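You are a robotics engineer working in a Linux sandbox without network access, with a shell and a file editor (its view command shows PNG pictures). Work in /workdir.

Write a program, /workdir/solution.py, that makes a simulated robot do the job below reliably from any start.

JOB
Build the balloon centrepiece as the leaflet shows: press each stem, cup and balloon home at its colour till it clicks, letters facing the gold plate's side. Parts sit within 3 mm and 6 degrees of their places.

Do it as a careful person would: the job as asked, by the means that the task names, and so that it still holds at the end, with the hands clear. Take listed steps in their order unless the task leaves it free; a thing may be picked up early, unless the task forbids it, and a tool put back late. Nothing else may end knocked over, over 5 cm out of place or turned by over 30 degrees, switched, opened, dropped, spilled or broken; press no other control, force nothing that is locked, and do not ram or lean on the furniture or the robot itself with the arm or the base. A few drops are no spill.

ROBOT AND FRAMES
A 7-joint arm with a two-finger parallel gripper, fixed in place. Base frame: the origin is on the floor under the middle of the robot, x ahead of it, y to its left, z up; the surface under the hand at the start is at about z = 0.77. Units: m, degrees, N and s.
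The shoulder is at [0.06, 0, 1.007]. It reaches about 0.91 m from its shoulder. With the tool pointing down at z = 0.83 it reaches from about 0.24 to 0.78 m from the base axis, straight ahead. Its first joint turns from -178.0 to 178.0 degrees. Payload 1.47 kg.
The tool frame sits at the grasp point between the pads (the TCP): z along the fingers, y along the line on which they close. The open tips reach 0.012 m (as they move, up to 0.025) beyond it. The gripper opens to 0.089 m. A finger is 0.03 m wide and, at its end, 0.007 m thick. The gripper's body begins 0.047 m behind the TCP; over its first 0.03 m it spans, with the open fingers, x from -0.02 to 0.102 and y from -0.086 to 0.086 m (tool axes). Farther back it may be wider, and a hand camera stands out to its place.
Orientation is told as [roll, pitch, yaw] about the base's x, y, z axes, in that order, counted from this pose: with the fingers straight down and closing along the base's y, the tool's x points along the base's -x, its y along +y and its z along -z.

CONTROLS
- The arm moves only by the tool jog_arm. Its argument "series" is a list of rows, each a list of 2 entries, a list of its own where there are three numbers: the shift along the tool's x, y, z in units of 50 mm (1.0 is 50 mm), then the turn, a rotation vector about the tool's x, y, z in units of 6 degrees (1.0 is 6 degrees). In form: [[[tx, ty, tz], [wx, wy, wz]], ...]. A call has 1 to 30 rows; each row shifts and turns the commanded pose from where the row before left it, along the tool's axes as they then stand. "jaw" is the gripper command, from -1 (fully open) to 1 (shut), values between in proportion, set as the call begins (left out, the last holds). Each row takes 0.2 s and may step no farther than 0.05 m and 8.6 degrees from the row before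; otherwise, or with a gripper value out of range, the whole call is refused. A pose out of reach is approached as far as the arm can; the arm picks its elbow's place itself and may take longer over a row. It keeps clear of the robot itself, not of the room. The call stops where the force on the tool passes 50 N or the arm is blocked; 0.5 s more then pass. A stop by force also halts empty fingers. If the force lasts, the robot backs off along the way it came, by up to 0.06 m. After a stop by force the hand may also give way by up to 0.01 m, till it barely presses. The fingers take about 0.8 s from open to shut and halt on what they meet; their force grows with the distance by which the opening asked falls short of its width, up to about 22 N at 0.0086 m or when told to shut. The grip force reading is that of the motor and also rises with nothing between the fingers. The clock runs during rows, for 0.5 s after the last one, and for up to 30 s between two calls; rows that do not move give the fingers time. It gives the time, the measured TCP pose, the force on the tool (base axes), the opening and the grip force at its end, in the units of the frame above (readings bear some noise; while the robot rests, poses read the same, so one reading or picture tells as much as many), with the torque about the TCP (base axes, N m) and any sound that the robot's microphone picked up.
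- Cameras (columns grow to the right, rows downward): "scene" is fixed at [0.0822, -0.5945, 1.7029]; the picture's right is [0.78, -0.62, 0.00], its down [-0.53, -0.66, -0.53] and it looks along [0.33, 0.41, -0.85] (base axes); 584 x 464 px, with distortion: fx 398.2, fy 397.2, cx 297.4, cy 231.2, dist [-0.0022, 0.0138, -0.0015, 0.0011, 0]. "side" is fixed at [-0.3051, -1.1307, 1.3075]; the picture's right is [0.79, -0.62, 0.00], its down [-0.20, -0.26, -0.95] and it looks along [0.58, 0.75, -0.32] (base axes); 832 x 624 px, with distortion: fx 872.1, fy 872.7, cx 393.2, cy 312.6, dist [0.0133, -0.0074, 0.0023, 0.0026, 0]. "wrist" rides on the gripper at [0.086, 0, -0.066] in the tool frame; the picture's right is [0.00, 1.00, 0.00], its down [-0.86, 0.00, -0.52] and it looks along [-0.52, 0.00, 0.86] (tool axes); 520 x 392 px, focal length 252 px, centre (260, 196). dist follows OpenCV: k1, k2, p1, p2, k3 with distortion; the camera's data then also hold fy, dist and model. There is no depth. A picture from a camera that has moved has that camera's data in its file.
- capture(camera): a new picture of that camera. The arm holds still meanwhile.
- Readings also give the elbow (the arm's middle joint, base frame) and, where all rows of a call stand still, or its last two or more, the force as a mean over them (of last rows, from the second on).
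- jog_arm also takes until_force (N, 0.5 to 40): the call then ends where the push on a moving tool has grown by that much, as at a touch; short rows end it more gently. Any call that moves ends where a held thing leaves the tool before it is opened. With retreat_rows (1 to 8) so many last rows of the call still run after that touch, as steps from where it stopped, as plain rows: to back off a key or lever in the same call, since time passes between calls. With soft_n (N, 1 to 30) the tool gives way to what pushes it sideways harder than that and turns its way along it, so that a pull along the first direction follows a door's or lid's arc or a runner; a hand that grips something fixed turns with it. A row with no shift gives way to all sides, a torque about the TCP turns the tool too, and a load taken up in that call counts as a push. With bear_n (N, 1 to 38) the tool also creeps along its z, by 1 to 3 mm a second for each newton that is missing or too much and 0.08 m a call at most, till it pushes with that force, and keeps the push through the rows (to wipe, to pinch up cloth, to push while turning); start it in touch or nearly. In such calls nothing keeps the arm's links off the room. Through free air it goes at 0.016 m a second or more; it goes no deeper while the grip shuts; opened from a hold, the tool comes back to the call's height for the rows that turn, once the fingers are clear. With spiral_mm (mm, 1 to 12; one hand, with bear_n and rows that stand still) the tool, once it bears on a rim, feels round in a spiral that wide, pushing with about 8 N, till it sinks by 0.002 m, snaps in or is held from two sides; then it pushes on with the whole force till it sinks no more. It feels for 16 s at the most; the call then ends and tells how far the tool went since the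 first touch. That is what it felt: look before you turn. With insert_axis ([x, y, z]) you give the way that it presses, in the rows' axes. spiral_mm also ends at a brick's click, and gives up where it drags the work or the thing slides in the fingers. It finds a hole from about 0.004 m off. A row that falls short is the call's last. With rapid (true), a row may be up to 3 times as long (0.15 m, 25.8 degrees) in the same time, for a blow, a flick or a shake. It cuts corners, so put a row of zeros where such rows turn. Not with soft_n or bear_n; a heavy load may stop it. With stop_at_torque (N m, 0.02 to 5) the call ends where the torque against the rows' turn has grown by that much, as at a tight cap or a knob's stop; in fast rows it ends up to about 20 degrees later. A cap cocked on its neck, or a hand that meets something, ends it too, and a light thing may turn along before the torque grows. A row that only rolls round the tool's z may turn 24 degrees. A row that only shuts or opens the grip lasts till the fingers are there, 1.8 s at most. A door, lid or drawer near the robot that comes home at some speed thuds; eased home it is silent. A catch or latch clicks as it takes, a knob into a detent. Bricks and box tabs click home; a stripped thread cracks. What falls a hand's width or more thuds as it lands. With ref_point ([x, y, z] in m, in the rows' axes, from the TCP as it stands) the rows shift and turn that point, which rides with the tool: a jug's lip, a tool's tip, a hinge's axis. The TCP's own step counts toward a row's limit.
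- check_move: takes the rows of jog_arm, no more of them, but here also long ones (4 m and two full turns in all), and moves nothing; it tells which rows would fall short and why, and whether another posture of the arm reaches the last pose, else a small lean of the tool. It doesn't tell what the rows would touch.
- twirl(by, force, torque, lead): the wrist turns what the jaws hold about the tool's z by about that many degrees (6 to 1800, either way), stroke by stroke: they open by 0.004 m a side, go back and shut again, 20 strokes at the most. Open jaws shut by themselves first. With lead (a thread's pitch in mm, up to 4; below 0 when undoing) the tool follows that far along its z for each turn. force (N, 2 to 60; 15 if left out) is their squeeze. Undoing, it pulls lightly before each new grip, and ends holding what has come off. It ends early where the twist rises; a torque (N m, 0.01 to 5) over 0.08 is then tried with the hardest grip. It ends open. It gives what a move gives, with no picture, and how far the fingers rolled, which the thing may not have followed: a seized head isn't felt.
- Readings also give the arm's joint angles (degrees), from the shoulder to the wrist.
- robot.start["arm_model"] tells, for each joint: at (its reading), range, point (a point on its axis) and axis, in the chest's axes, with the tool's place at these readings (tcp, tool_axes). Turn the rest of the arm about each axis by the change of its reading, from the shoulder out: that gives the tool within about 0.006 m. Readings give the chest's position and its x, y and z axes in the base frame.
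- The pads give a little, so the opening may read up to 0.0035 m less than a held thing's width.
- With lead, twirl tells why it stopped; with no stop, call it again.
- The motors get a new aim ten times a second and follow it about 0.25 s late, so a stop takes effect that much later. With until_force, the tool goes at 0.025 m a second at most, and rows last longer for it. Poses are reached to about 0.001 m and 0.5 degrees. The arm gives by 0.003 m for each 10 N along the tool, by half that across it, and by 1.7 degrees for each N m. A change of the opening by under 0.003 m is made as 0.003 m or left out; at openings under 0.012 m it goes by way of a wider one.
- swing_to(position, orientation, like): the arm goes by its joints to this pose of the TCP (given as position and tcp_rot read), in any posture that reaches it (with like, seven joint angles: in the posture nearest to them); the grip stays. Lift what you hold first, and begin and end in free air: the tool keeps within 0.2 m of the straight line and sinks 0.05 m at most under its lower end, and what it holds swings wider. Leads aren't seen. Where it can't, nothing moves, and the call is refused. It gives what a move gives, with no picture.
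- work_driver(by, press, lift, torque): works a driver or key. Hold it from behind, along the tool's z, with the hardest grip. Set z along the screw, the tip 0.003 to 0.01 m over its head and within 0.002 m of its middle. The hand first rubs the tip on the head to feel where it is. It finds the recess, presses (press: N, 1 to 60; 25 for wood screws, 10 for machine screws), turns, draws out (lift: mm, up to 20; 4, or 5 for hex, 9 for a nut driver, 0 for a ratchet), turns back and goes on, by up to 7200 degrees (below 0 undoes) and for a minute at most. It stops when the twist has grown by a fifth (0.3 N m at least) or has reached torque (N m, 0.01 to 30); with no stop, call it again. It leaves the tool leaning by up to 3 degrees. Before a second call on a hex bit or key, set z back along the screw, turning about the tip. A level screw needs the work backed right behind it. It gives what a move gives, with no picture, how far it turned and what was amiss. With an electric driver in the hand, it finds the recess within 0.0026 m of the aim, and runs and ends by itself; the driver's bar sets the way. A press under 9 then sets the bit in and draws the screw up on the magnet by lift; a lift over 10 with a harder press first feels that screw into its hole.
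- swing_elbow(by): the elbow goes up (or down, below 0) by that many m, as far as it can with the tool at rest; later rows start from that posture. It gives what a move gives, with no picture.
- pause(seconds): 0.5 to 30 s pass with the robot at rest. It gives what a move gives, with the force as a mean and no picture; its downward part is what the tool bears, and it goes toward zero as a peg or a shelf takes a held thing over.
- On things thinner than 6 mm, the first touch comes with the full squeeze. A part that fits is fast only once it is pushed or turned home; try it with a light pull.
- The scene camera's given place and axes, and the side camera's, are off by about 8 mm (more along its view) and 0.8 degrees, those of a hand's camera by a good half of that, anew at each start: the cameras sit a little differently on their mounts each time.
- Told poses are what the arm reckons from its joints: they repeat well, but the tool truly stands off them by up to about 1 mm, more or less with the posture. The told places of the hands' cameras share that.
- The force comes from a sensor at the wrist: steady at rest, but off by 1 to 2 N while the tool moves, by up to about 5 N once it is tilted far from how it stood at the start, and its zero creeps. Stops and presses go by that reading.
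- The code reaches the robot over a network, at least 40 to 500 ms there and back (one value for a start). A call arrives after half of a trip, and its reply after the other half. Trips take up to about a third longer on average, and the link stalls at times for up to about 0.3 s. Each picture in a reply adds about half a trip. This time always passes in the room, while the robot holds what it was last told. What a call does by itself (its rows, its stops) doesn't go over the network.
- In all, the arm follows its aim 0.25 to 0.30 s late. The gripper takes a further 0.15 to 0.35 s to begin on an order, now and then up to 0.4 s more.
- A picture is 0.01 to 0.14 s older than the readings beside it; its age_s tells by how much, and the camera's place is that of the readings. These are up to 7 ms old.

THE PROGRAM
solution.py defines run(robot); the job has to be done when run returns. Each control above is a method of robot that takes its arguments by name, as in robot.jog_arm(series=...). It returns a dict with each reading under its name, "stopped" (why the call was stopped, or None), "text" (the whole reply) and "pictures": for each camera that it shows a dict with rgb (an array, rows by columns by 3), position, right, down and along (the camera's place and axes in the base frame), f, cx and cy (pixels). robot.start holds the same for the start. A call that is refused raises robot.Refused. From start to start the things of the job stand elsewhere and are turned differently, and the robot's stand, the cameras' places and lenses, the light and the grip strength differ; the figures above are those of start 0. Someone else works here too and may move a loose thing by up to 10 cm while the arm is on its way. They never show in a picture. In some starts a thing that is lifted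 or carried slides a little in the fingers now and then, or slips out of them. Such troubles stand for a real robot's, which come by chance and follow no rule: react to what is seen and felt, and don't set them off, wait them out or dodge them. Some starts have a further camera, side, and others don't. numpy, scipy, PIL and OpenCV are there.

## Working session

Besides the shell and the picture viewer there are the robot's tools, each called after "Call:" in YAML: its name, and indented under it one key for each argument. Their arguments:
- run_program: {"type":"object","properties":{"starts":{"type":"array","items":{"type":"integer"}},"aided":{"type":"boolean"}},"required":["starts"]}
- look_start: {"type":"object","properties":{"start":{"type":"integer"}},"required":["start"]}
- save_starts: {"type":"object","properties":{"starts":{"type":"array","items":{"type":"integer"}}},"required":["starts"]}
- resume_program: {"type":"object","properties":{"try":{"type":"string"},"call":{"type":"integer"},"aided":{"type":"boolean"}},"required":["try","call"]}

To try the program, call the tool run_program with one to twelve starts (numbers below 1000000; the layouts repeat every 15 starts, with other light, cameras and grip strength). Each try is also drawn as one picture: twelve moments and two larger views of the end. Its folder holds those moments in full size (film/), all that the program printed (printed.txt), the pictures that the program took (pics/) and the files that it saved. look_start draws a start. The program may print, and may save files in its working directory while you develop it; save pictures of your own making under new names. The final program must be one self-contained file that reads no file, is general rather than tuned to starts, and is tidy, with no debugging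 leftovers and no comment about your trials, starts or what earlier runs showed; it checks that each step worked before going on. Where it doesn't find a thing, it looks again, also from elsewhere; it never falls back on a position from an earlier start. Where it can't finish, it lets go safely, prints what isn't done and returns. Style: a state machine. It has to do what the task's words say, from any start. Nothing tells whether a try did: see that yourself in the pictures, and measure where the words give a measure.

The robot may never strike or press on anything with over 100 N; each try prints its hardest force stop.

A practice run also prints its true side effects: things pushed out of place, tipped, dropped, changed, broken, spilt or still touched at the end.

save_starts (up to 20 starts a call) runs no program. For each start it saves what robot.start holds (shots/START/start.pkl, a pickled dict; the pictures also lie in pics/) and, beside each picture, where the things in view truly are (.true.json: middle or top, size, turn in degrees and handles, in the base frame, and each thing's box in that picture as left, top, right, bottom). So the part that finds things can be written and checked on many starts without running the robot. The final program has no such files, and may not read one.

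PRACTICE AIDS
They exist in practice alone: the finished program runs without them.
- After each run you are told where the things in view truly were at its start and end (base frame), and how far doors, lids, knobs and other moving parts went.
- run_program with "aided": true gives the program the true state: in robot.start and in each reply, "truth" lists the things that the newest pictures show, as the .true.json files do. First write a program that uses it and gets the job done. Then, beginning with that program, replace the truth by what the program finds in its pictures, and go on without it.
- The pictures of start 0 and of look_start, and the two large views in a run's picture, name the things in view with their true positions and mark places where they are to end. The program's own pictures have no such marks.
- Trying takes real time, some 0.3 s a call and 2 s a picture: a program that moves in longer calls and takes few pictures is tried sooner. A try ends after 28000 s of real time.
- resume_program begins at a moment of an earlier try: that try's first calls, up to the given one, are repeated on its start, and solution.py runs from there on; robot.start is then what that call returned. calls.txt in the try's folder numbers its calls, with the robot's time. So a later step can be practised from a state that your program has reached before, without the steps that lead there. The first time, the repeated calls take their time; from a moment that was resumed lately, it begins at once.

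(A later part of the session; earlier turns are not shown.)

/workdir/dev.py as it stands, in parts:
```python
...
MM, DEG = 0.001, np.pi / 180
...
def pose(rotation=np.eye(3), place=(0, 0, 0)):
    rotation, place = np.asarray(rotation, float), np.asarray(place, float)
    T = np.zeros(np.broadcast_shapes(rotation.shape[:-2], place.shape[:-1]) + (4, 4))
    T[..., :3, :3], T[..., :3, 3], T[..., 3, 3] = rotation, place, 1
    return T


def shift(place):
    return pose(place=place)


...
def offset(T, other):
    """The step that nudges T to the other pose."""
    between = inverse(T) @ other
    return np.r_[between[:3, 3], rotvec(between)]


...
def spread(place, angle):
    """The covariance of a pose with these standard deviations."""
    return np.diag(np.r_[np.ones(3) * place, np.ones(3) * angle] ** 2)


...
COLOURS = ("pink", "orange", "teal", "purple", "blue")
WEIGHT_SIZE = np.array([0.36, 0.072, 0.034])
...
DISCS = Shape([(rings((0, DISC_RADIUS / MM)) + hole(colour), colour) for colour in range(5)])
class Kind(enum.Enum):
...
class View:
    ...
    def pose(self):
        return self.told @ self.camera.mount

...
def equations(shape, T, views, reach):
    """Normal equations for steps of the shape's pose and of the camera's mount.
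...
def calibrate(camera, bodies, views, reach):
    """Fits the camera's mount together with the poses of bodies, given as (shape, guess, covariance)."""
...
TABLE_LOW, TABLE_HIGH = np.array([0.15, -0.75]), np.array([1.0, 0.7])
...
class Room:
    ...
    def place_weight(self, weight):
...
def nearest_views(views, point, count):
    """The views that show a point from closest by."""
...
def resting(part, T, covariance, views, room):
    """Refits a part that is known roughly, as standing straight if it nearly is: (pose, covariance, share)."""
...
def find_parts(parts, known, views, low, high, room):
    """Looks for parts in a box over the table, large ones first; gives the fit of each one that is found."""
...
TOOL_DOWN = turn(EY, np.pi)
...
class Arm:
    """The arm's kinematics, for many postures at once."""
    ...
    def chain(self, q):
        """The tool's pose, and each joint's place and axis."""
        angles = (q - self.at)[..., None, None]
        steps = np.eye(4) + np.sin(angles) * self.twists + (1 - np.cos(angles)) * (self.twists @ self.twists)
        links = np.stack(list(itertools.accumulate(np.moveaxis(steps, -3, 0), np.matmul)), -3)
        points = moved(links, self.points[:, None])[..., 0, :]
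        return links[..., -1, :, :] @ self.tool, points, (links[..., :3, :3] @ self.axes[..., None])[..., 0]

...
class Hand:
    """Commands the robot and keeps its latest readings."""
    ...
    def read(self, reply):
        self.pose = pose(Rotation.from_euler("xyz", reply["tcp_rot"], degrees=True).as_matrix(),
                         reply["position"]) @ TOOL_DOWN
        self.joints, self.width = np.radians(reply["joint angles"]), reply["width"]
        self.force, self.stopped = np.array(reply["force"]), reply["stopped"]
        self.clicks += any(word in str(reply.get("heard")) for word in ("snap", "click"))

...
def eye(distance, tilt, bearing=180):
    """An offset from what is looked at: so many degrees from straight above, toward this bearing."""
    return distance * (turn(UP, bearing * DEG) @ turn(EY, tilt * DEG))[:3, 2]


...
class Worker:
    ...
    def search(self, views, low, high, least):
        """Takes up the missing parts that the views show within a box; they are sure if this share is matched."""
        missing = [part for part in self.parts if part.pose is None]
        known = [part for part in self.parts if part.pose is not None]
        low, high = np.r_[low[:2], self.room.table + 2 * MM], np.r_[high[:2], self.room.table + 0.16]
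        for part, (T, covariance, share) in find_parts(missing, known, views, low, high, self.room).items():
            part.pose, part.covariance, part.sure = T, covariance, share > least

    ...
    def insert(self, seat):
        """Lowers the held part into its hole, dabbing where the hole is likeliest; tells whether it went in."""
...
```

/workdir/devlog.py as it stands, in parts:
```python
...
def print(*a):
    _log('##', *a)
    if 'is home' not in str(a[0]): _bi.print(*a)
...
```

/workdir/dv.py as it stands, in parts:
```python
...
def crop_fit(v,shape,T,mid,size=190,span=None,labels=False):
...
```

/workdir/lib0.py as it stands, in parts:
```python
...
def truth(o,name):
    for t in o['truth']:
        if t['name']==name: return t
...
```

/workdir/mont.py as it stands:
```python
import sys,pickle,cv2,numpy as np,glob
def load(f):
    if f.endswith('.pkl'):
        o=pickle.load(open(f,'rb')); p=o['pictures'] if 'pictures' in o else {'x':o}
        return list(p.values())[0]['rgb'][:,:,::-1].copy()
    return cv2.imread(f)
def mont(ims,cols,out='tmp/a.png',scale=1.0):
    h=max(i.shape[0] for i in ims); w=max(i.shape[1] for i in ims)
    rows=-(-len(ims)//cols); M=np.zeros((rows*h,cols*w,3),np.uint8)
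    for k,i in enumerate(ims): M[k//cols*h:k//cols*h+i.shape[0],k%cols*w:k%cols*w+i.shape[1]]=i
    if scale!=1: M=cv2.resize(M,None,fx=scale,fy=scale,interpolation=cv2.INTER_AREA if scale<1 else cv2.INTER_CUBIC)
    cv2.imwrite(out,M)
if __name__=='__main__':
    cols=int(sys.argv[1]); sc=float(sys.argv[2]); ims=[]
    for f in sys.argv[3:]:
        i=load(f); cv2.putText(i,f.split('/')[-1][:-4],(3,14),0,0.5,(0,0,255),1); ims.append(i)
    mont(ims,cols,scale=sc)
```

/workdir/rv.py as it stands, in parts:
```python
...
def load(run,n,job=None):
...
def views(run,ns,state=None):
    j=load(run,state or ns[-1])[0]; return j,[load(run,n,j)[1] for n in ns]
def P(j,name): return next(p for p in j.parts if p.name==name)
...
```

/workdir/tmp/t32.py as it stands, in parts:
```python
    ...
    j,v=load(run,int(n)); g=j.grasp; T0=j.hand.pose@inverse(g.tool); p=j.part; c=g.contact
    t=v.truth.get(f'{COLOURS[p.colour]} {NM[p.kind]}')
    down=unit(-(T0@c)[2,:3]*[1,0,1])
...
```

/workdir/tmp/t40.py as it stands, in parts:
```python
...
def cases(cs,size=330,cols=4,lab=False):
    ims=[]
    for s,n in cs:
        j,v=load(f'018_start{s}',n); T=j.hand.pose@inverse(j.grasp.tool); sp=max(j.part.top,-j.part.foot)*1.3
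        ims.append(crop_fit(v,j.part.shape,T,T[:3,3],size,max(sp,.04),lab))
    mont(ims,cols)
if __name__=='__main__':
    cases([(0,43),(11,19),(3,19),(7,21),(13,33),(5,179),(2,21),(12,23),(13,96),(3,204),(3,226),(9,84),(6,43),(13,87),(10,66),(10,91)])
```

```bash
cd /workdir; for s in 0 3 5 6 7 8 9 10 11 12 13; do echo $s $(grep -m1 -B6 REFUSED runs/018_start$s/log.txt | grep -o " c[0-9][0-9]*" | tail -1) $(grep -m1 REFUSED runs/018_start$s/log.txt | tr -s ' ') ; done; grep -n -i "refus" runs/018_start11/calls.txt | head -3; grep -B8 -m1 "swing off 94" runs/018_start6/log.txt | cut -c1-140
```

```text
0 c248 swing REFUSED [-26.4 -10.1 36.9 147.5 -11.8 2.6 116. ] [-53.3 16.1 -4.6 141.8 -71. -62.1 23.1]
3 c141 swing REFUSED [ -41.4 -10.8 -11.5 143.3 -115.2 -58.3 6.8] [-28.7 -8.4 -0.3 133.3 -65.8 6. 22.5]
5 c844 swing REFUSED [-22.2 -2.9 8.7 121.1 32.3 22.9 40.8] [ 41.2 36.9 7.3 96.4 86.3 -61. 79.5]
6 c330 swing REFUSED [-23. -3.2 9.4 148.1 -24.5 -16.1 65. ] [ -3.6 5.5 0.3 137.4 7.2 27.8 153.9]
7 c219 swing REFUSED [ 9.2 -14.3 -4.1 153.9 46.9 19.3 109.8] [ 26. 11. 7.7 149.4 99.4 -40.3 123. ]
8 c799 swing REFUSED [-47.1 55.2 8.6 77.2 -12.4 -2.1 -26.5] [-42.7 49. -1.7 94.8 -82.2 -40.6 45.9]
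9 c471 swing REFUSED [-50.5 13. 0.1 123.7 17.9 28.3 147. ] [-14.2 1.5 2.1 134.1 32.9 -18.7 71.9]
10 c481 swing REFUSED [-37.1 -1.3 -13.7 125.5 -42.8 15.2 70.2] [ -51.2 -17.6 -5.9 153.2 -110.9 -55.3 87.7]
11 c221 swing REFUSED [ -8.5 -5.8 5.8 140.4 -135.2 3.1 34.4] [ -35.4 -9. 15. 127.3 -161.6 -50.4 100.8]
12 c451 swing REFUSED [ -49.7 14.2 -9. 145.9 -107.5 -56.9 15.2] [-21.2 2.8 -4.1 124.6 -59.4 15.8 14.9]
13 c348 swing REFUSED [ 10.2 9.2 9.5 134.7 8.2 22.9 -106.2] [ 5.5 1.4 5.1 143.4 21.6 -17.7 -44.9]
  recheck teal cup True 0.67 err[-0.7  0.8  1.2] tilt 80.0/81
   glide c263 miss[-0.8 -0.1  0.2] F[ 0.4 -0.2  0.4] w31.2 5  
   glide c264 miss[ 0.2 -0.7  0.6] F[ 0.3 -0.1  0.3] w31.2 5  
   glide c265 miss[ 0.4  0.5 -0.8] F[ 0.2 -0.4  0.2] w31.2 5  
   glide c266 miss[ 0.1 -1.   0.9] F[ 0.4 -0.3  0.4] w31.2 4  
   jaws 0.0 -> 16.0 F[0.2 0.  0.6]
   glide c268 miss[-0.6  0.  -0.3] F[ 0.  -0.4  0.2] w16.0   
SEAT teal cup t528 cpu34
   swing off 94 [-23.2  25.2  -1.6 139.6 -35.5 -67.9   9.6] [ 36.3   8.4 -40.6  -2.9   1.2 -10.3  18.5] [ 0.4 -0.6  0. ]
```

```bash
cd /workdir; sed -n 266,274p runs/018_start6/calls.txt; cat > tmp/exp6.py <<'EOF'


import pickle
def run(robot):
    np.set_printoptions(precision=0, suppress=True, linewidth=200)
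    st=pickle.load(open('/workdir/shots/6/start.pkl','rb')); arm=Arm(st); hand=Hand(robot)
    a=np.degrees(hand.joints); b=np.array([-23.2,25.2,-1.6,139.6,-35.5,-67.9,9.6]); print('from',a,hand.pose[:3,3]*1e3)
    def sw(q):
        q=np.radians(q); T=arm.chain(q)[0]; angles=Rotation.from_matrix((T@TOOL_DOWN)[:3,:3]).as_euler('xyz',degrees=True)
        try: rep=robot.swing_to(position=T[:3,3].tolist(),orientation=angles.tolist(),like=np.degrees(q).tolist())
        except robot.Refused as e: print('  REF',np.degrees(q),e); return
        hand.read(rep); print('  ok',np.degrees(q),np.degrees(hand.joints-q),rep['text'][:260] if np.abs(hand.joints-q).max()>.2 else '')
    for s in (.25,.5,.75,1): sw(a+s*(b-a))
EOF
cat dev.py tmp/exp6.py > solution.py
```

```text
266 524.4 s jog_arm
267 525.9 s jog_arm
268 528.5 s jog_arm
269 529.8 s swing_to
270 531.4 s swing_to
271 533.2 s swing_to
272 533.3 s capture
273 534.7 s swing_to
274 536.0 s swing_to
```

Call:
resume_program:
  try: "018_start6"
  call: 270

```text
start 6: the program ran to its end; ended at 536 s after 4 calls; force stops 0; side effects: balloon cup teal is still touched; picture: runs/021_start6/film.png
truly, at the start (base frame, m): balloon weight middle [0.638, -0.09, 0.787], turned -82.0 degrees; pink balloon stem middle [0.607, 0.29, 0.808], turned -90.0 degrees; orange balloon stem middle [0.607, 0.17, 0.831], turned -90.0 degrees; teal balloon stem middle [0.607, 0.33, 0.853], turned -90.0 degrees; purple balloon stem middle [0.607, 0.25, 0.831], turned -90.0 degrees; blue balloon stem middle [0.607, 0.21, 0.808], turned -90.0 degrees; pink balloon cup middle [0.568, 0.201, 0.788], turned 4.0 degrees; orange balloon cup middle [0.569, 0.38, 0.78], turned 90.0 degrees; teal balloon cup middle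 [0.489, 0.094, 0.78], turned 73.0 degrees; purple balloon cup middle [0.517, 0.29, 0.796], turned -90.0 degrees; blue balloon cup middle [0.517, 0.25, 0.796], turned -90.0 degrees; pink foil balloon middle [0.647, -0.34, 0.832], turned -90.0 degrees; orange foil balloon middle [0.494, -0.503, 0.791], turned -5.0 degrees; teal foil balloon middle [0.663, -0.515, 0.788], turned -137.0 degrees; purple foil balloon middle [0.467, -0.34, 0.832], turned -90.0 degrees; blue foil balloon middle [0.622, -0.408, 0.811], turned 103.0 degrees
truly, at the end (base frame, m): balloon weight middle [0.638, -0.09, 0.787], turned -82.0 degrees; pink balloon stem middle [0.615, 0.065, 0.817], turned -114.0 degrees; orange balloon stem middle [0.626, -0.013, 0.839], turned -111.0 degrees; teal balloon stem middle [0.638, -0.09, 0.862], turned -134.0 degrees; purple balloon stem middle [0.649, -0.167, 0.839], turned -124.0 degrees; blue balloon stem middle [0.66, -0.244, 0.817], turned -132.0 degrees; pink balloon cup middle [0.567, 0.201, 0.788], turned 4.0 degrees; orange balloon cup middle [0.626, -0.013, 0.895], turned -16.0 degrees; teal balloon cup middle [0.638, -0.089, 0.975], turned 74.0 degrees; purple balloon cup middle [0.649, -0.167, 0.895], turned -145.0 degrees; blue balloon cup middle [0.66, -0.244, 0.85], turned -133.0 degrees; pink foil balloon middle [0.647, -0.34, 0.832], turned -90.0 degrees; orange foil balloon middle [0.494, -0.503, 0.791], turned -5.0 degrees; teal foil balloon middle [0.663, -0.515, 0.788], turned -137.0 degrees; purple foil balloon middle [0.467, -0.34, 0.832], turned -90.0 degrees; blue foil balloon middle [0.622, -0.408, 0.811], turned 103.0 degrees
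from [ -6.  -4.  -8. 153. -30. -26.  21.] [571. -30. 967.]
  ok [-10.   3.  -6. 149. -31. -36.  18.] [ 3. -0. -3. -0. -0.  0.  0.] 
  ok [-14.  11.  -5. 146. -33. -47.  15.] [ 0. -0. -0.  0.  0.  0. -0.] 
  ok [-19.  18.  -3. 143. -34. -57.  13.] [ 2.  0. -2. -0.  0. -0.  1.] 
  ok [-23.  25.  -2. 140. -36. -68.  10.] [-0.  0.  0. -0. -0.  0. -0.]
```

```bash
cd /workdir; python3 - <<'EOF'
s=open('tmp/exp6.py').read()
s=s.replace("    for s in (.25,.5,.75,1): sw(a+s*(b-a))\n","""    def back():
        c=np.degrees(hand.joints)
        for s in (.25,.5,.75,1): sw(c+s*(a-c),0)
    for e in (.5,.7,.85,1): sw(a+e*(b-a)); back()
    for s in (.25,.5,.75,1): sw(a+s*(b-a),0)
    sw(a)
""").replace("def sw(q):","def sw(q,loud=1):").replace("hand.read(rep); print(","hand.read(rep); loud and print(")
open('tmp/exp6.py','w').write(s)
EOF
cat dev.py tmp/exp6.py > solution.py
```

```text
(no output)
```

Call:
resume_program:
  try: "018_start6"
  call: 270

```text
start 6: the program ran to its end; ended at 559 s after 25 calls; force stops 0; side effects: balloon cup teal is still touched; picture: runs/022_start6/film.png
truly, at the start (base frame, m): balloon weight middle [0.638, -0.09, 0.787], turned -82.0 degrees; pink balloon stem middle [0.607, 0.29, 0.808], turned -90.0 degrees; orange balloon stem middle [0.607, 0.17, 0.831], turned -90.0 degrees; teal balloon stem middle [0.607, 0.33, 0.853], turned -90.0 degrees; purple balloon stem middle [0.607, 0.25, 0.831], turned -90.0 degrees; blue balloon stem middle [0.607, 0.21, 0.808], turned -90.0 degrees; pink balloon cup middle [0.568, 0.201, 0.788], turned 4.0 degrees; orange balloon cup middle [0.569, 0.38, 0.78], turned 90.0 degrees; teal balloon cup middle [0.489, 0.094, 0.78], turned 73.0 degrees; purple balloon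 cup middle [0.517, 0.29, 0.796], turned -90.0 degrees; blue balloon cup middle [0.517, 0.25, 0.796], turned -90.0 degrees; pink foil balloon middle [0.647, -0.34, 0.832], turned -90.0 degrees; orange foil balloon middle [0.494, -0.503, 0.791], turned -5.0 degrees; teal foil balloon middle [0.663, -0.515, 0.788], turned -137.0 degrees; purple foil balloon middle [0.467, -0.34, 0.832], turned -90.0 degrees; blue foil balloon middle [0.622, -0.408, 0.811], turned 103.0 degrees
truly, at the end (base frame, m): balloon weight middle [0.638, -0.09, 0.787], turned -82.0 degrees; pink balloon stem middle [0.615, 0.065, 0.817], turned -114.0 degrees; orange balloon stem middle [0.626, -0.013, 0.839], turned -111.0 degrees; teal balloon stem middle [0.638, -0.09, 0.862], turned -134.0 degrees; purple balloon stem middle [0.649, -0.167, 0.839], turned -124.0 degrees; blue balloon stem middle [0.66, -0.244, 0.817], turned -132.0 degrees; pink balloon cup middle [0.567, 0.201, 0.788], turned 4.0 degrees; orange balloon cup middle [0.626, -0.013, 0.895], turned -16.0 degrees; teal balloon cup middle [0.592, -0.03, 0.963], turned 69.0 degrees; purple balloon cup middle [0.649, -0.167, 0.895], turned -145.0 degrees; blue balloon cup middle [0.66, -0.244, 0.85], turned -133.0 degrees; pink foil balloon middle [0.647, -0.34, 0.832], turned -90.0 degrees; orange foil balloon middle [0.494, -0.503, 0.791], turned -5.0 degrees; teal foil balloon middle [0.663, -0.515, 0.788], turned -137.0 degrees; purple foil balloon middle [0.467, -0.34, 0.832], turned -90.0 degrees; blue foil balloon middle [0.622, -0.408, 0.811], turned 103.0 degrees
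from [ -6.  -4.  -8. 153. -30. -26.  21.] [571. -30. 967.]
  ok [-14.  11.  -5. 146. -33. -47.  15.] [-1. -0.  1.  0.  1.  0. -0.] 
  ok [-18.  16.  -3. 144. -34. -55.  13.] [ 1. -0. -2. -0. -1.  0.  1.] 
  ok [-21.  21.  -3. 142. -35. -62.  11.] [ 0.  0. -0.  0.  0. -0. -0.] 
  ok [-23.  25.  -2. 140. -36. -68.  10.] [ 37.   8. -41.  -3.   1. -10.  19.] time_s: 548.8
position: [0.6176, -0.0915, 0.9718]
tcp_rot: [-2.3, 80.0, -173.9]
force: [0.3, -0.8, 0.2]
moment: [0.02, 0.03, 0.13]
width: 0.0157
finger_force: 27.9
joint angles: [13.3, 33.2, -42.3, 136.9, -34.6, -77.6, 28.2]
elbow: [0.2559, 0.01, 1.231]
chest 
  ok [ -6.  -4.  -8. 153. -30. -26.  21.] [-10.   0.   9.  -0.  -3.   0.   3.]
```

```bash
cd /workdir; ls shots/3 shots/3/pics 2>/dev/null | head -12; cat > tmp/ev2.py <<'EOF'
import sys,glob,pickle,json
import numpy as np
np.set_printoptions(precision=0,suppress=True)
for d in sorted(glob.glob(f'/workdir/runs/{sys.argv[1]}*')):
    s=int(d.split('start')[-1]); T={}
    for f in glob.glob(f'/workdir/shots/{s%15}/**/*.true.json',recursive=True):
        x=json.load(open(f)); x=x if isinstance(x,list) else x.get('things',x)
        for t in x: T[t['name']]=t
    seen=set(); names=set()
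    for f in sorted(glob.glob(d+'/v*.pkl'))[:17]:
        for t in pickle.load(open(f,'rb')).get('truth',[]):
            k=t['name']; names.add(k)
            if k not in seen and k in T and np.linalg.norm(np.subtract(t['centre'],T[k]['centre']))>.004: print(s,f[-8:],k,np.subtract(t['centre'],T[k]['centre'])*1e3)
            seen.add(k)
print(names)
EOF
PYTHONPATH=/workdir python3 tmp/ev2.py 018; cat > tmp/t42.py <<'EOF'
import sys; sys.path.insert(0,'/workdir')
from rv import *
def row(run,ns,name,span,size=220):
    j,vs=views(run,ns,ns[-1]+1); p=P(j,name); t=[v.truth for v in vs]
    T=p.pose
    return [crop_fit(v,p.shape,T,T[:3,3],size,span,l) for l in (0,1) for v in vs]
import re
L=open('runs/018_start5/log.txt').read()
i=L.index('FIND orange balloon'); print(L[i:i+420])
n=int(re.search(r'v(\d+)',L[i:])[1])
a=row('018_start5',list(range(n,n+4)),'orange balloon',.06); b=row('018_start5',[26,27,28,29],'orange stem',.06); c=row('018_start3',[55,56,57,58],'teal cup',.035)
mont(a[:4]+b[:2]+a[4:]+b[4:6]+c[:4]+b[2:4]+c[4:]+b[6:],6)
EOF
python3 tmp/t42.py
```

```text
shots/3:
pics
start.pkl

shots/3/pics:
000_scene.json
000_scene.png
000_scene.true.json
000_side.json
000_side.png
000_side.true.json
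000_wrist.json
{'pink balloon stem', 'balloon weight', 'orange balloon cup', 'pink foil balloon', 'teal foil balloon', 'orange foil balloon', 'purple foil balloon', 'purple balloon stem', 'orange balloon stem', 'blue foil balloon', 'teal balloon cup', 'blue balloon stem', 'blue balloon cup', 'teal balloon stem', 'purple balloon cup', 'pink balloon cup'}
FIND orange balloon t1882 cpu83
   jaws 88.9 -> 88.8 F[-0.1  0.1 -1.2]
   v208 c866
   v209 c869
   v210 c872
   v211 c874
  found orange balloon 0.55 [ 474.9 -364.6  789.3] err[ 0.8 -1.1 -1. ] tilt 93.6/93
   v212 c876
   v213 c879
   v214 c881
   v215 c883
  found orange balloon 0.60 [ 475.1 -364.   790.8] err[ 1.  -0.7  0.4] tilt 92.7/93
   v216 c885
   v217 c887
   v218 c889
   v219 c891
   v220 c893
   v221 c895
```

View /workdir/tmp/a.png

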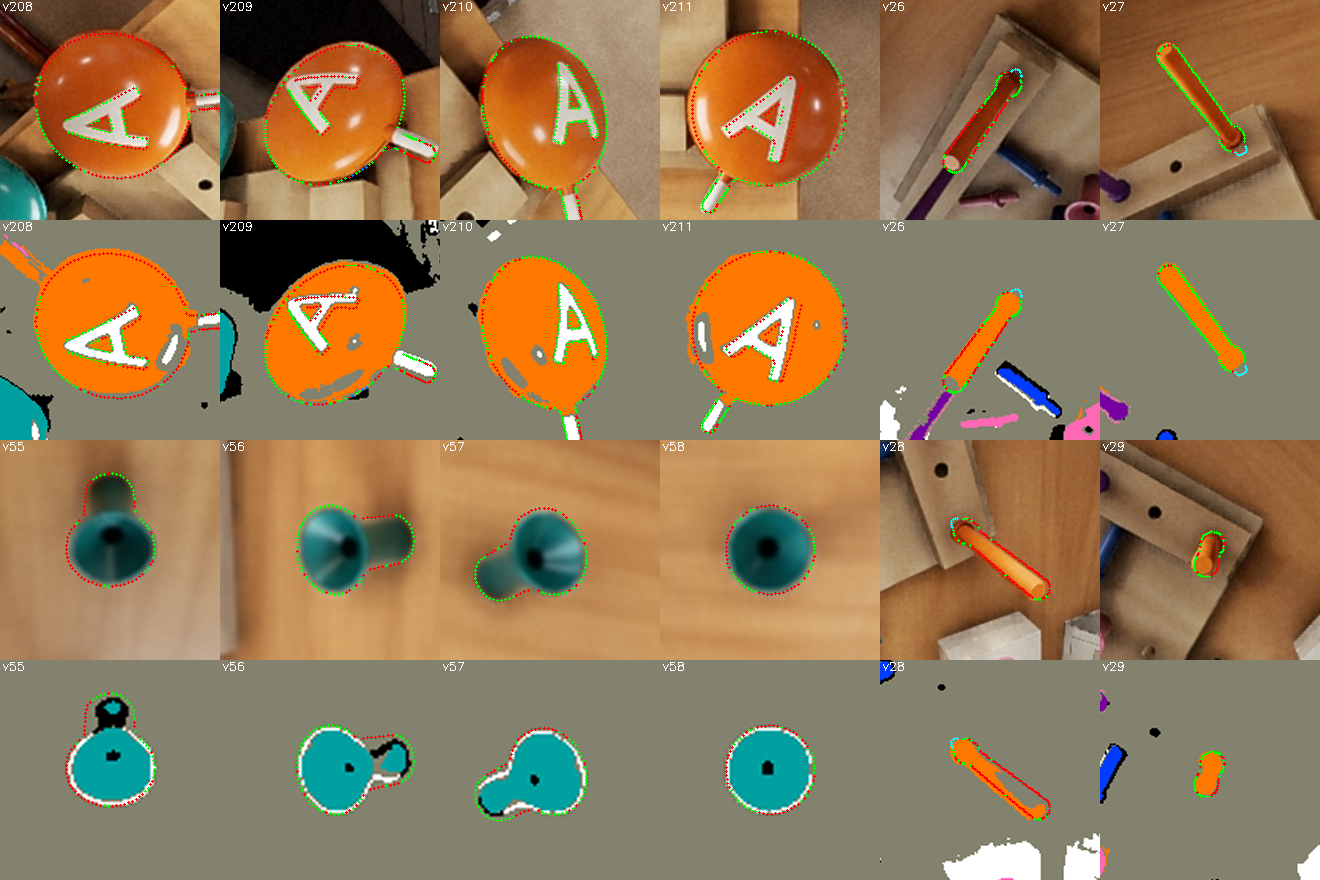

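```bash
cd /workdir; grep -n -E "orange balloon|^FIND" runs/018_start8/log.txt | head -24 | cut -c1-120; grep -n -E "found orange balloon|^FIND" runs/018_start0/log.txt | head; cat > tmp/t43.py <<'EOF'
import sys; sys.path.insert(0,'/workdir')
from rv import *
def show(run,ns,place,size=220,span=.08):
    j,vs=views(run,ns); vs=nearest_views(vs,np.array(place),6); p=P(j,'orange balloon'); T=shift([9,9,9])
    return [crop_fit(v,p.shape,T,np.array(place),size,span,l) for l in (0,1) for v in vs]
mont(show('018_start8',list(range(1,18)),[.278,-.436,.79])+show('018_start0',list(range(1,18)),[.366,-.512,.79]),6)
EOF
python3 tmp/t43.py
```

```text
32:  found orange balloon --
38:FIND orange cup t65 cpu20
48:  found orange balloon --
50:FIND orange balloon t102 cpu22
59:  found orange balloon --
64:  found orange balloon --
69:  found orange balloon --
74:  found orange balloon --
79:  found orange balloon --
84:  found orange balloon --
89:  found orange balloon --
94:  found orange balloon --
99:  found orange balloon --
104:  found orange balloon --
105:## find: the orange balloon is not to be found
106:RECOVER orange balloon t289 cpu30
282:  found orange balloon --
337:  found orange balloon --
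363:  found orange balloon --
454:  found orange balloon --
678:  found orange balloon 0.64 [ 269.7 -430.1  788.7] err[2.6 1.1 0.8] tilt 100.0/94
718:FIND orange balloon t1469 cpu64
724:  found orange balloon 0.83 [ 267.3 -431.   789.1] err[ 0.1 -0.3  0. ] tilt 94.3/94
726:  move orange balloon direct=True c1.6 w84 phi60 psi-45 pick51 cam- parttilt94
32:  found orange balloon --
38:FIND orange balloon t82 cpu19
47:  found orange balloon --
52:  found orange balloon --
57:  found orange balloon --
62:  found orange balloon 0.61 [ 365.  -524.1  788.2] err[ 0.5 -0.3 -0.3] tilt 97.1/96
```

View /workdir/tmp/a.png

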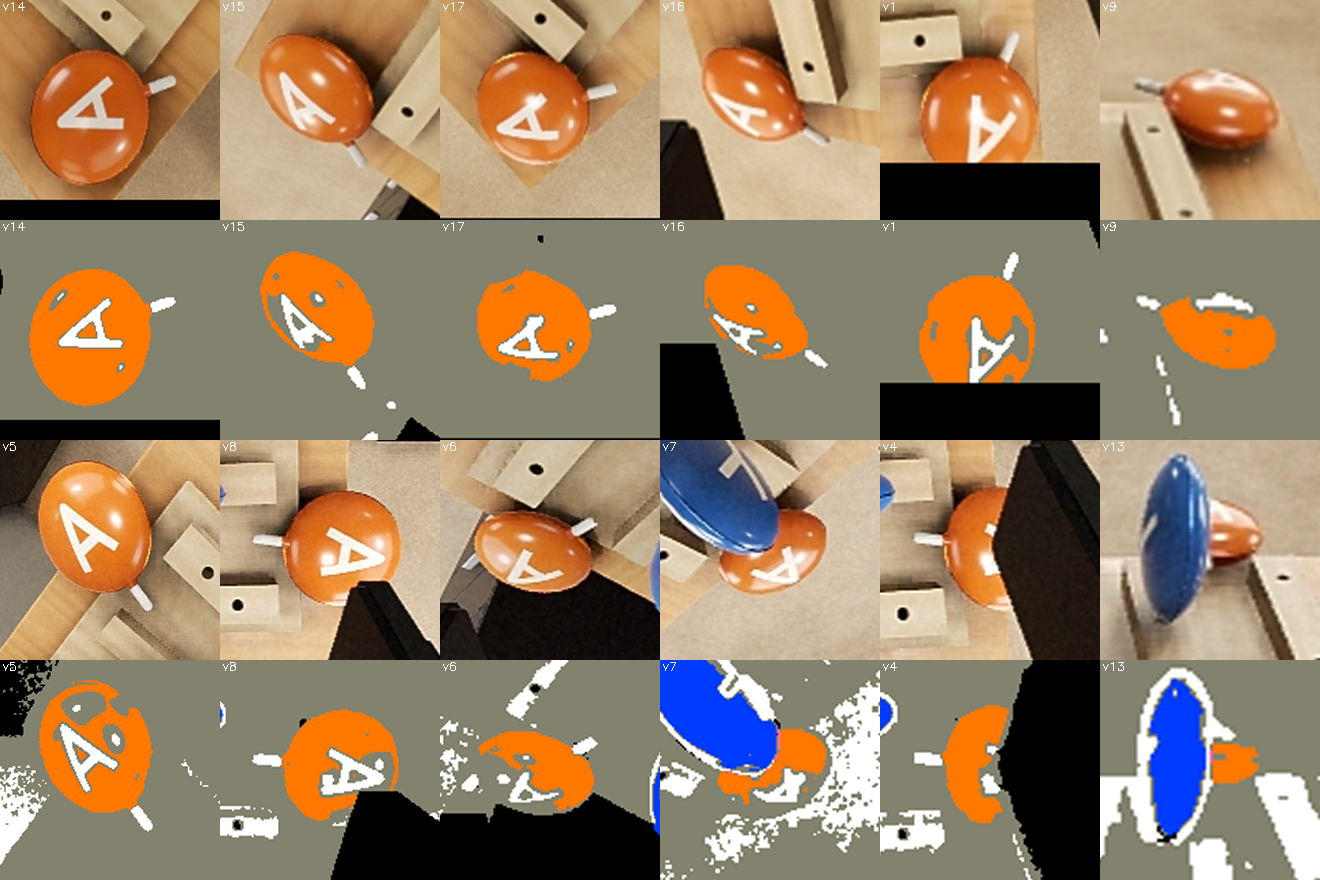

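```bash
cd /workdir; cat > tmp/t44.py <<'EOF'
import sys; sys.path.insert(0,'/workdir')
from rv import *
import dev
f0=dev.fit_from_rough
def f1(part,T,views):
    r=f0(part,T,views); c=equations(part.shape,r[0],views,0)[2]
    print('  rough',T[:3,3]*1e3,T[:3,1],'->',r[0][:3,3]*1e3,'z',r[0][:3,2],'y',r[0][:3,1],round(r[2],2),c,[v.name for v in views]); return r
dev.fit_from_rough=f1
for run in ('018_start8','018_start0'):
    j,vs=views(run,list(range(1,18)),18); p=P(j,'orange balloon')
    r=find_parts([p],[q for q in j.parts if q.pose is not None and q is not p],vs,np.r_[TABLE_LOW,j.room.table+.002],np.r_[TABLE_HIGH,j.room.table+.16],j.room)
    print(run,{k.name:(v[0][:3,3],v[2]) for k,v in r.items()})
EOF
python3 tmp/t44.py
```

```text
  rough [ 278.   -426.    783.52] [-0.53 -0.31  0.79] -> [ 271.35 -429.68  783.18] z [-0.88  0.39 -0.26] y [-0.35 -0.17  0.92] 0.41 [951.   943.   389.43 410.   151.92] ['v14', 'v15', 'v17', 'v16', 'v1', 'v9']
  rough [ 266.   -426.    775.52] [-0.09 -0.67  0.74] -> [ 267.92 -426.76  776.93] z [0.99 0.04 0.12] y [-0.08 -0.49  0.87] 0.36 [847.   799.   286.34 312.    52.57] ['v14', 'v15', 'v17', 'v16', 'v1', 'v9']
  rough [ 278.   -418.    791.52] [-0.51 -0.81  0.31] -> [ 277.26 -419.4   788.67] z [-0.87  0.37 -0.31] y [-0.46 -0.83  0.31] 0.2 [872.   799.   159.19 305.    45.6 ] ['v14', 'v15', 'v17', 'v16', 'v1', 'v9']
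  rough [ 270.   -430.    775.52] [-0.53 -0.31  0.79] -> [ 269.94 -430.46  783.41] z [-0.9   0.37 -0.22] y [-0.29 -0.14  0.95] 0.43 [967.   958.   417.02 426.   148.97] ['v14', 'v15', 'v17', 'v16', 'v1', 'v9']
  rough [ 274.   -406.    803.52] [-0.29 -0.8   0.53] -> [ 272.6  -407.95  799.86] z [-0.56 -0.2  -0.8 ] y [-0.27 -0.87  0.4 ] 0.22 [822.   795.   179.23 271.    33.66] ['v14', 'v15', 'v17', 'v16', 'v1', 'v9']
  rough [ 274.   -414.    807.52] [-0.5  -0.87  0.  ] -> [ 272.44 -414.58  802.85] z [-0.93  0.35 -0.09] y [-0.36 -0.93  0.08] 0.21 [926.   891.   187.19 360.    35.88] ['v14', 'v15', 'v17', 'v16', 'v1', 'v9']
  rough [ 290.   -406.    811.52] [-0.71 -0.55  0.44] -> [ 288.68 -408.31  809.31] z [-0.55  0.79  0.26] y [-0.67 -0.6   0.43] 0.24 [824.   817.   191.44 254.    61.13] ['v14', 'v15', 'v17', 'v16', 'v1', 'v9']
018_start8 {}
  rough [ 370.   -510.    791.58] [-0.29 -0.8   0.53] -> [ 369.12 -515.04  786.75] z [ 0.15 -0.79 -0.59] y [-0.14 -0.61  0.78] 0.41 [818.   632.   261.56 205.    68.95] ['v5', 'v8', 'v6', 'v7', 'v4', 'v13']
  rough [ 374.   -502.    803.58] [-0.29 -0.8   0.53] -> [ 371.86 -510.    792.09] z [ 0.28 -0.68 -0.68] y [-0.18 -0.73  0.66] 0.32 [781.   615.   206.68 190.    62.34] ['v5', 'v8', 'v6', 'v7', 'v4', 'v13']
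  rough [ 370.   -506.    791.58] [-0.26 -0.97  0.  ] -> [ 370.7  -508.64  795.18] z [-0.45  0.2  -0.87] y [-0.31 -0.95 -0.06] 0.22 [1015.    680.    155.63  302.     42.82] ['v5', 'v8', 'v6', 'v7', 'v4', 'v13']
  rough [ 346.   -506.    795.58] [ 0.48 -0.74  0.48] -> [ 350.4  -509.49  793.75] z [-0.25  0.34  0.91] y [ 0.53 -0.74  0.42] 0.25 [631.   466.   116.32  42.     9.97] ['v5', 'v8', 'v6', 'v7', 'v4', 'v13']
  rough [ 362.   -494.    811.58] [ 0.   -0.92  0.39] -> [ 362.87 -499.53  808.37] z [ 0.09 -0.26 -0.96] y [ 0.08 -0.96  0.27] 0.24 [834.   620.   150.52 197.    35.3 ] ['v5', 'v8', 'v6', 'v7', 'v4', 'v13']
  rough [ 350.   -498.    807.58] [ 0.34 -0.91  0.26] -> [ 356.05 -501.79  803.55] z [-0.45 -0.46 -0.76] y [ 0.33 -0.88  0.34] 0.22 [786.   608.   135.41 189.    20.85] ['v5', 'v8', 'v6', 'v7', 'v4', 'v13']
  rough [ 378.   -490.    811.58] [-0.29 -0.8   0.53] -> [ 375.31 -492.01  811.34] z [0.27 0.46 0.85] y [-0.31 -0.79  0.53] 0.19 [738.   584.   109.4  103.    23.71] ['v5', 'v8', 'v6', 'v7', 'v4', 'v13']
018_start0 {}
```

```bash
cd /workdir; cat > tmp/bench.py <<'EOF'
import sys,os; os.environ['OMP_NUM_THREADS']=os.environ['OPENBLAS_NUM_THREADS']='1'; sys.path.insert(0,'/workdir')
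from rv import *
import dev, multiprocessing as mp
cv2.setNumThreads(1)
NM={Kind.STEM:'balloon stem',Kind.CUP:'balloon cup',Kind.BALLOON:'foil balloon'}; OFF={Kind.STEM:0,Kind.CUP:.018,Kind.BALLOON:.012}
def err(p,T,truth):
    t=truth[f'{COLOURS[p.colour]} {NM[p.kind]}']; return (T[:3,3]-T[:3,2]*OFF[p.kind]-t['centre'])*1e3, np.arccos(min(1,T[2,2]))/DEG-t['tilt']
def one(run):
    t0=time.process_time(); j,vs=views(run,list(range(1,18)),18); truth={}
    for v in vs: truth.update(v.truth)
    for p in j.parts: p.pose=None; p.mounted=False
    j.camera.mount=np.eye(4)
    W,=calibrate(j.camera,[(DISCS,j.room.weight,spread([0.02,0.02,0.002],[0.001,0.001,0.05]))],vs,0.012); j.room.table=W[2,3]-WEIGHT_SIZE[2]; j.room.place_weight(W)
    r=find_parts(j.parts,[],vs,np.r_[TABLE_LOW,j.room.table+.002],np.r_[TABLE_HIGH,j.room.table+.16],j.room); t1=time.process_time()-t0
    def rep(r):
        s=''; E=[]
        for p in j.parts:
            if p not in r: s+='  -- '; continue
            e,a=err(p,r[p][0],truth); bad=norm(e)>3 or abs(a)>5; E.append(e if not bad else e*np.nan); s+=f" {r[p][2]*100:3.0f}{'!' if bad else ' '}"
        return s+f' | mean {np.nanmean(E,0).round(1)} rms {np.sqrt(np.nanmean(np.square(E))):.2f}'
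    out=f'{run[-7:]:8}'+rep(r)+f' {t1:.0f}s'
    if 'b' in sys.argv:
        for p in r: p.pose,p.covariance=r[p][:2]
        good=[p for p in r if r[p][2]>.6]
        Ts=calibrate(j.camera,[(DISCS,W,spread([0.02,0.02,0.002],[0.001,0.001,0.05]))]+[(p.shape,p.pose,spread(3*MM,5*DEG)) for p in good],vs,0.003)
        j.room.table=Ts[0][2,3]-WEIGHT_SIZE[2]; j.room.place_weight(Ts[0])
        r={p:resting(p,p.pose,spread(3*MM,10*DEG),nearest_views(vs,p.pose[:3,3],6),j.room) for p in r}
        out+='\n        '+rep(r)+f' {time.process_time()-t0-t1:.0f}s table {j.room.table:.4f}'
    return out
if __name__=='__main__':
    runs=[f'018_start{s}' for s in (0,2,3,5,6,7,8,9,10,11,12,13)]+['015_start1','016_start4']
    with mp.Pool(2) as P_:
        for o in P_.imap(one,runs): print(o,flush=True)
EOF
python3 tmp/bench.py b
```

```text
_start0   90   95   97   97   96   89   93   91   91   79   90   60   89   87   83  | mean [ 0.1 -0.9 -0.2] rms 0.63 7s
          91   94   96   98   96   88   94   92   92   81   90   61   89   87   82  | mean [ 0.1 -0.9 -0.1] rms 0.63 2s table 0.7697
_start2   80   95   88   95   96   91   89   86   92   79   77   72   86   81   83  | mean [ 0.6  0.9 -0.2] rms 0.85 7s
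          80   95   88   96   97   91   89   86   92   79   76   72   86   81   83  | mean [ 0.6  1.  -0.2] rms 0.87 2s table 0.7693
_start3   77   85   86   89   87   82   84   68   73   69   82   80   86   83   83  | mean [ 0.3  0.2 -0. ] rms 0.46 7s
          78   84   86   89   85   83   81   67   71   68   82   79   86   83   83  | mean [ 0.3  0.2 -0. ] rms 0.46 2s table 0.7694
_start5   83   83   93   95   86   92   80   89   85   78   90   81   88   88   82  | mean [ 0.1 -0.7  0.3] rms 0.59 6s
          84   83   94   95   86   92   80   89   85   78   90   80   88   88   82  | mean [ 0.1 -0.7  0.3] rms 0.61 2s table 0.7703
_start6   84   86   83!  91   87   86   82   73   72   71   78   80   79   78   80  | mean [-0.5  0.5  0.3] rms 0.68 8s
          85   87   79   91   88   87   82   72   70   70   78   80   78   78   81  | mean [-0.4  0.5  0.2] rms 0.70 2s table 0.7695
_start7   84   94   90!  96   96   85   92   87   81   79   89   74   83   83   80  | mean [ 0.7  0.3 -0.4] rms 0.64 7s
          83   95   92   97   96   86   92   89   81   79   89   73   83   83   80  | mean [ 0.7  0.2 -0.4] rms 0.65 2s table 0.7696
_start8   85   95   94   95   94   88   91   90   82   79   91   76   87   84   87  | mean [ 0.7  0.5 -0.2] rms 0.65 6s
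          84   96   94   95   94   88   90   91   82   78   91   76   87   85   87  | mean [ 0.7  0.5 -0.2] rms 0.67 2s table 0.7695
_start9   90   90   91   96   95   82   77   81   83   76   82!  80   85!  88   84! | mean [-0.8  0.3 -1.7] rms 1.21 7s
          91   90   91   96   95   83   79   81   82   77   84!  82   85!  88   85! | mean [-0.8  0.3 -1.6] rms 1.18 2s table 0.7683
start10   91   93   92   97   95   93   92   84   86   82   83   84   81   86   75  | mean [ 0.5  0.3 -0.2] rms 0.51 6s
          92   93   92   96   95   93   92   84   86   81   83   85   81   86   79  | mean [ 0.4  0.3 -0.2] rms 0.49 2s table 0.7697
start11   92   93   94   97   96   81   93   79   86   72   80   71   82   81   81  | mean [ 0.1  0.9 -0.7] rms 0.77 7s
          92   93   95   97   96   82   93   79   87   71   80   70   83   81   81  | mean [ 0.1  0.8 -0.6] rms 0.74 2s table 0.7692
start12   91   92   91   96   95   85   83   88   88   79   84   83   90   85   84  | mean [ 0.4 -0.2 -0.5] rms 0.54 7s
          91   94   93   97   96   86   83   88   87   79   83   84   90   85   84  | mean [ 0.3 -0.2 -0.6] rms 0.57 2s table 0.7694
start13   79   90   85   92   90   81   72   84   76   68   86   78   82   81   80  | mean [-0.4  0.2 -0.6] rms 0.67 8s
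          80   91   85   92   91   81   72   84   75   69   86   78   83   82   80  | mean [-0.4  0.2 -0.6] rms 0.67 2s table 0.7691
_start1   93   92   95   96   91   91   82   86   89   78   84   82   87   86   82  | mean [ 0.5  0.5 -0.1] rms 0.48 6s
          93   92   95   97   91   91   82   86   89   79   85   82   87   86   82  | mean [ 0.5  0.5 -0. ] rms 0.48 2s table 0.7698
_start4   81   92   93   96   93   88   87   83   86   79   87   82   85   78   79  | mean [-0.3  0.1 -0. ] rms 0.55 7s
          81   92   93   96   93   89   88   83   86   77   87   82   85   77   80  | mean [-0.3  0.1  0. ] rms 0.54 2s table 0.7695
```

```bash
cd /workdir; cat > tmp/t45.py <<'EOF'
import sys; sys.path.insert(0,'/workdir')
from rv import *
np.set_printoptions(precision=2,suppress=True)
for s in (5,9,8,0,13,6):
    j,vs=views(f'018_start{s}',list(range(1,18)),18); K=[1e3]*3+[57.3]*3; W=j.room.weight; doubt=spread([0.02,0.02,0.002],[0.001,0.001,0.05])
    def rep(t,W): c=equations(DISCS,W,vs,0)[2]; print(s,t,offset(np.eye(4),j.camera.mount)*K,W[:3,3]*1e3,round(c[2]/c[1],2))
    rep('run',W)
    for k in range(2): W,=calibrate(j.camera,[(DISCS,W,doubt)],vs,0.01); rep('again',W)
    j.camera.mount=np.eye(4); W,=calibrate(j.camera,[(DISCS,j.room.weight,doubt)],vs,0.012); rep('fresh',W)
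EOF
python3 tmp/t45.py; cat runs/018_start5/log.txt | head -8
```

```text
5 run [-0.79  0.16  5.02 -0.05  0.37  0.  ] [655.12  89.87 804.5 ] 0.73
5 again [0.52 2.92 5.57 0.33 0.41 0.03] [655.64  89.49 804.22] 0.95
5 again [0.52 2.92 5.57 0.33 0.41 0.03] [655.64  89.49 804.22] 0.95
5 fresh [0.52 2.92 5.57 0.33 0.41 0.03] [655.64  89.49 804.22] 0.95
9 run [-4.49  1.32  2.32 -0.56  0.17 -0.14] [599.1  -19.69 802.04] 0.89
9 again [-3.28  2.04  2.41 -0.39 -0.04 -0.11] [599.04 -19.72 802.1 ] 0.92
9 again [-3.27  2.03  2.41 -0.39 -0.05 -0.11] [599.04 -19.71 802.1 ] 0.92
9 fresh [-3.28  2.04  2.41 -0.39 -0.04 -0.11] [599.04 -19.71 802.1 ] 0.92
8 run [ 2.41 -0.03 -0.96 -0.23  0.32  0.26] [432.21 -18.56 803.52] 0.96
8 again [ 2.42 -0.02 -0.96 -0.23  0.32  0.26] [432.2  -18.56 803.52] 0.96
8 again [ 2.43 -0.02 -0.96 -0.23  0.31  0.25] [432.2  -18.56 803.52] 0.96
8 fresh [ 2.42 -0.02 -0.96 -0.23  0.32  0.26] [432.2  -18.56 803.52] 0.96
0 run [ 3.99  0.13 12.09 -0.65 -0.01  0.44] [504.21 -77.1  803.59] 0.95
0 again [ 3.86  0.24 12.11 -0.63  0.01  0.45] [504.21 -77.12 803.57] 0.95
0 again [ 3.85  0.23 12.11 -0.63  0.01  0.45] [504.21 -77.12 803.57] 0.95
0 fresh [ 3.86  0.24 12.11 -0.63  0.01  0.45] [504.21 -77.12 803.57] 0.95
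13 run [ 2.89  2.13 -5.06  0.2   0.23 -0.16] [687.77 -16.22 803.02] 0.97
13 again [ 2.89  2.15 -5.06  0.2   0.23 -0.16] [687.77 -16.22 803.02] 0.97
13 again [ 2.9   2.16 -5.06  0.2   0.23 -0.16] [687.77 -16.22 803.02] 0.97
13 fresh [ 2.89  2.15 -5.06  0.2   0.23 -0.16] [687.77 -16.22 803.02] 0.97
6 run [ 2.56 -1.72 -3.19 -0.45  0.01  0.24] [637.25 -89.19 803.51] 0.94
6 again [ 2.62 -1.72 -3.19 -0.45  0.    0.24] [637.25 -89.19 803.5 ] 0.94
6 again [ 2.63 -1.71 -3.19 -0.45  0.    0.24] [637.25 -89.19 803.5 ] 0.94
6 fresh [ 2.6  -1.73 -3.18 -0.45  0.    0.24] [637.25 -89.19 803.5 ] 0.94
SURVEY  t0 cpu0
   glide c1 miss[-0.1  0.1 -0.3] F[ 0.4  0.2 -0.1] w88.8   
   v001 c5
   v002 c7
   v003 c9
   v004 c11
   v005 c14
   v006 c16
```

```bash
cd /workdir; grep -n -A36 "^PICK orange balloon t940" runs/018_start13/log.txt | cut -c1-150; grep -n -A14 "^PICK purple cup" runs/018_start12/log.txt | cut -c1-150 | head -16
```

```text
532:PICK orange balloon t940 cpu53
533-   jaws 48.0 -> 47.5 F[ 0.9 -0.7 -1.2]
534-   swing off 2 [ -25.8   13.3   -8.8  117.7  -38.2   35.  -101.7] [ 0.8  0.1 -0.7 -0.2  0.6 -0.2 -0.6] [1.7 1.2 0.1]
535-   v086 c492
536-  recheck orange balloon True 0.72 err[ 0. -1. -1.] tilt 0.1/0
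537-   glide c493 miss[-1.4 -1.5  0.3] F[ 0.4 -0.4 -1.1] w47.5 5  
538-   glide c494 miss[-1.4 -1.4  0.3] F[ 0.3 -0.3 -1.1] w47.5 5  
539-   glide c495 miss[-1.4 -1.4  0.3] F[ 0.3 -0.4 -1.2] w47.5 5  
540-   glide c496 miss[-1.8 -1.5  0.5] F[ 0.5 -0.5 -1.3] w47.5 4  
541-   jaws 0.0 -> 35.9 F[ 0.5 -0.5 -1.3]
542-   glide c498 miss[-2.1 -1.   0.6] F[ 0.5 -0.3 -1.4] w35.9   
543-SEAT orange balloon t962 cpu53
544-   v087 c503
545-  weight True share 0.71 at [686.8 -15.9 803. ] yaw -87.5 ([0.688, -0.016, 0.787], -87.0)
546-  inhand [0.12] shift[ 8.  -0.  13.9] turn[  0. -25.   0.] before err[-0.1 10.8 15.1] tilt 0.0/12 after err[-0.4 15.9  0.2] tilt 25.0/12
547-   v088 c506
548-  weight True share 0.77 at [687.1 -16.  802.7] yaw -87.7 ([0.688, -0.016, 0.787], -87.0)
549-  inhand [0.12] shift[0. 0. 0.] turn[ 0.  0. -0.] before err[-0.8 14.3 -9.2] tilt 0.1/13 after err[-0.8 14.3 -9.2] tilt 0.1/13
550-   glide c507 miss[-0.1 -0.2  0.8] F[ 0.9 -0.3 -1. ] w35.9 4  
551-   glide c508 miss[ 0.6  0.4 -0.5] F[ 0.9 -0.1 -0.9] w35.9 4  
552-   dab c509 miss[ 0.1 -0.5 -0.1] F[ 1.  -0.1 -0.8] w35.9 3  [683.9  69.4]
553-  insert orange balloon False calls 3 at [ 0.3 -0.6 -4.1]
554-   glide c510 miss[0.1 0.6 0.2] F[ 1.3 -0.5 -1.3] w35.9   
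555-   v089 c512
556-  weight True share 0.77 at [687.4 -15.9 802.5] yaw -87.7 ([0.688, -0.016, 0.787], -87.0)
557-  inhand [0.18] shift[ 0. -0.  0.] turn[0. 0. 0.] before err[-0.5 13.8 -9.1] tilt 0.2/13 after err[-0.5 13.8 -9.1] tilt 0.2/13
558-   glide c513 miss[-0.6 -0.2 -0.3] F[ 1.1 -0.3 -0.9] w35.9 4  
559-   glide c514 miss[ 0.   0.7 -0.2] F[ 1.4 -0.2 -1.1] w35.9 4  
560-   dab c515 miss[ 0.6 -0.3  1.5] F[ 1.2 -0.5 -0.5] w35.9 3  [684.3  69.6]
561-  insert orange balloon False calls 3 at [ 0.7 -0.3 -2.5]
562-   glide c516 miss[-0.2  0.3 -0.2] F[ 0.8 -0.2 -1.3] w35.9   
563-PARK orange balloon t995 cpu54
564-   v090 c517
565-  inhand [0.14] shift[0. 0. 0.] turn[0. 0. 0.] before err[-0.9 13.9 -9.2] tilt 0.3/13 after err[-0.9 13.9 -9.2] tilt 0.3/13
566-   swing REFUSED [  0.3 -14.6   4.7 144.1  12.7  11.6 -18.1] [ 24.4  25.1   4.6 155.   52.5 -61.5 -91.4]
567-   swing REFUSED [  0.3 -14.6   4.7 144.1  12.7  11.6 -18.1] [ 11.9   5.2   5.1 149.5  33.1 -24.8 -55.1]
568-   glide c523 miss[-0.8  0.4 -1.1] F[ 1.   0.2 -2.6] w35.9 3  
264:PICK purple cup t549 cpu31
265-   jaws 39.0 -> 38.9 F[-0.4  0.1 -0.7]
266-   v036 c241
267-  recheck purple cup True 0.85 err[-0.2 -0.3 -0.5] tilt 0.0/0
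268-   glide c242 miss[0.3 0.8 0.4] F[-0.4 -0.2 -0.6] w38.9 5  
269-   glide c243 miss[-0.1  0.1  0.3] F[-0.3 -0.1 -0.4] w38.9 5  
270-   glide c244 miss[0.1 0.4 1. ] F[-0.4 -0.2 -0.4] w38.9 4  
271-   jaws 0.0 -> 26.6 F[-0.2 -0.2 -0.3]
272-   glide c246 miss[ 0.6 -0.2 -0.2] F[-0.7 -0.1 -0.6] w26.6   
273-SEAT purple cup t570 cpu31
274-   v037 c249
275-  weight True share 0.96 at [489.9  90.4 803.2] yaw -92.6 ([0.49, 0.09, 0.787], -92.0)
276-  inhand [0.9] shift[-1.4 -0.2 -2. ] turn[ 5.1  0.4 -0.1] before err[-2.8  0.2 -2.3] tilt 0.1/6 after err[-0.6  0.3 -0.3] tilt 5.2/6
277-   v038 c251
278-  weight True share 0.95 at [489.7  90.5 803. ] yaw -92.5 ([0.49, 0.09, 0.787], -92.0)
```

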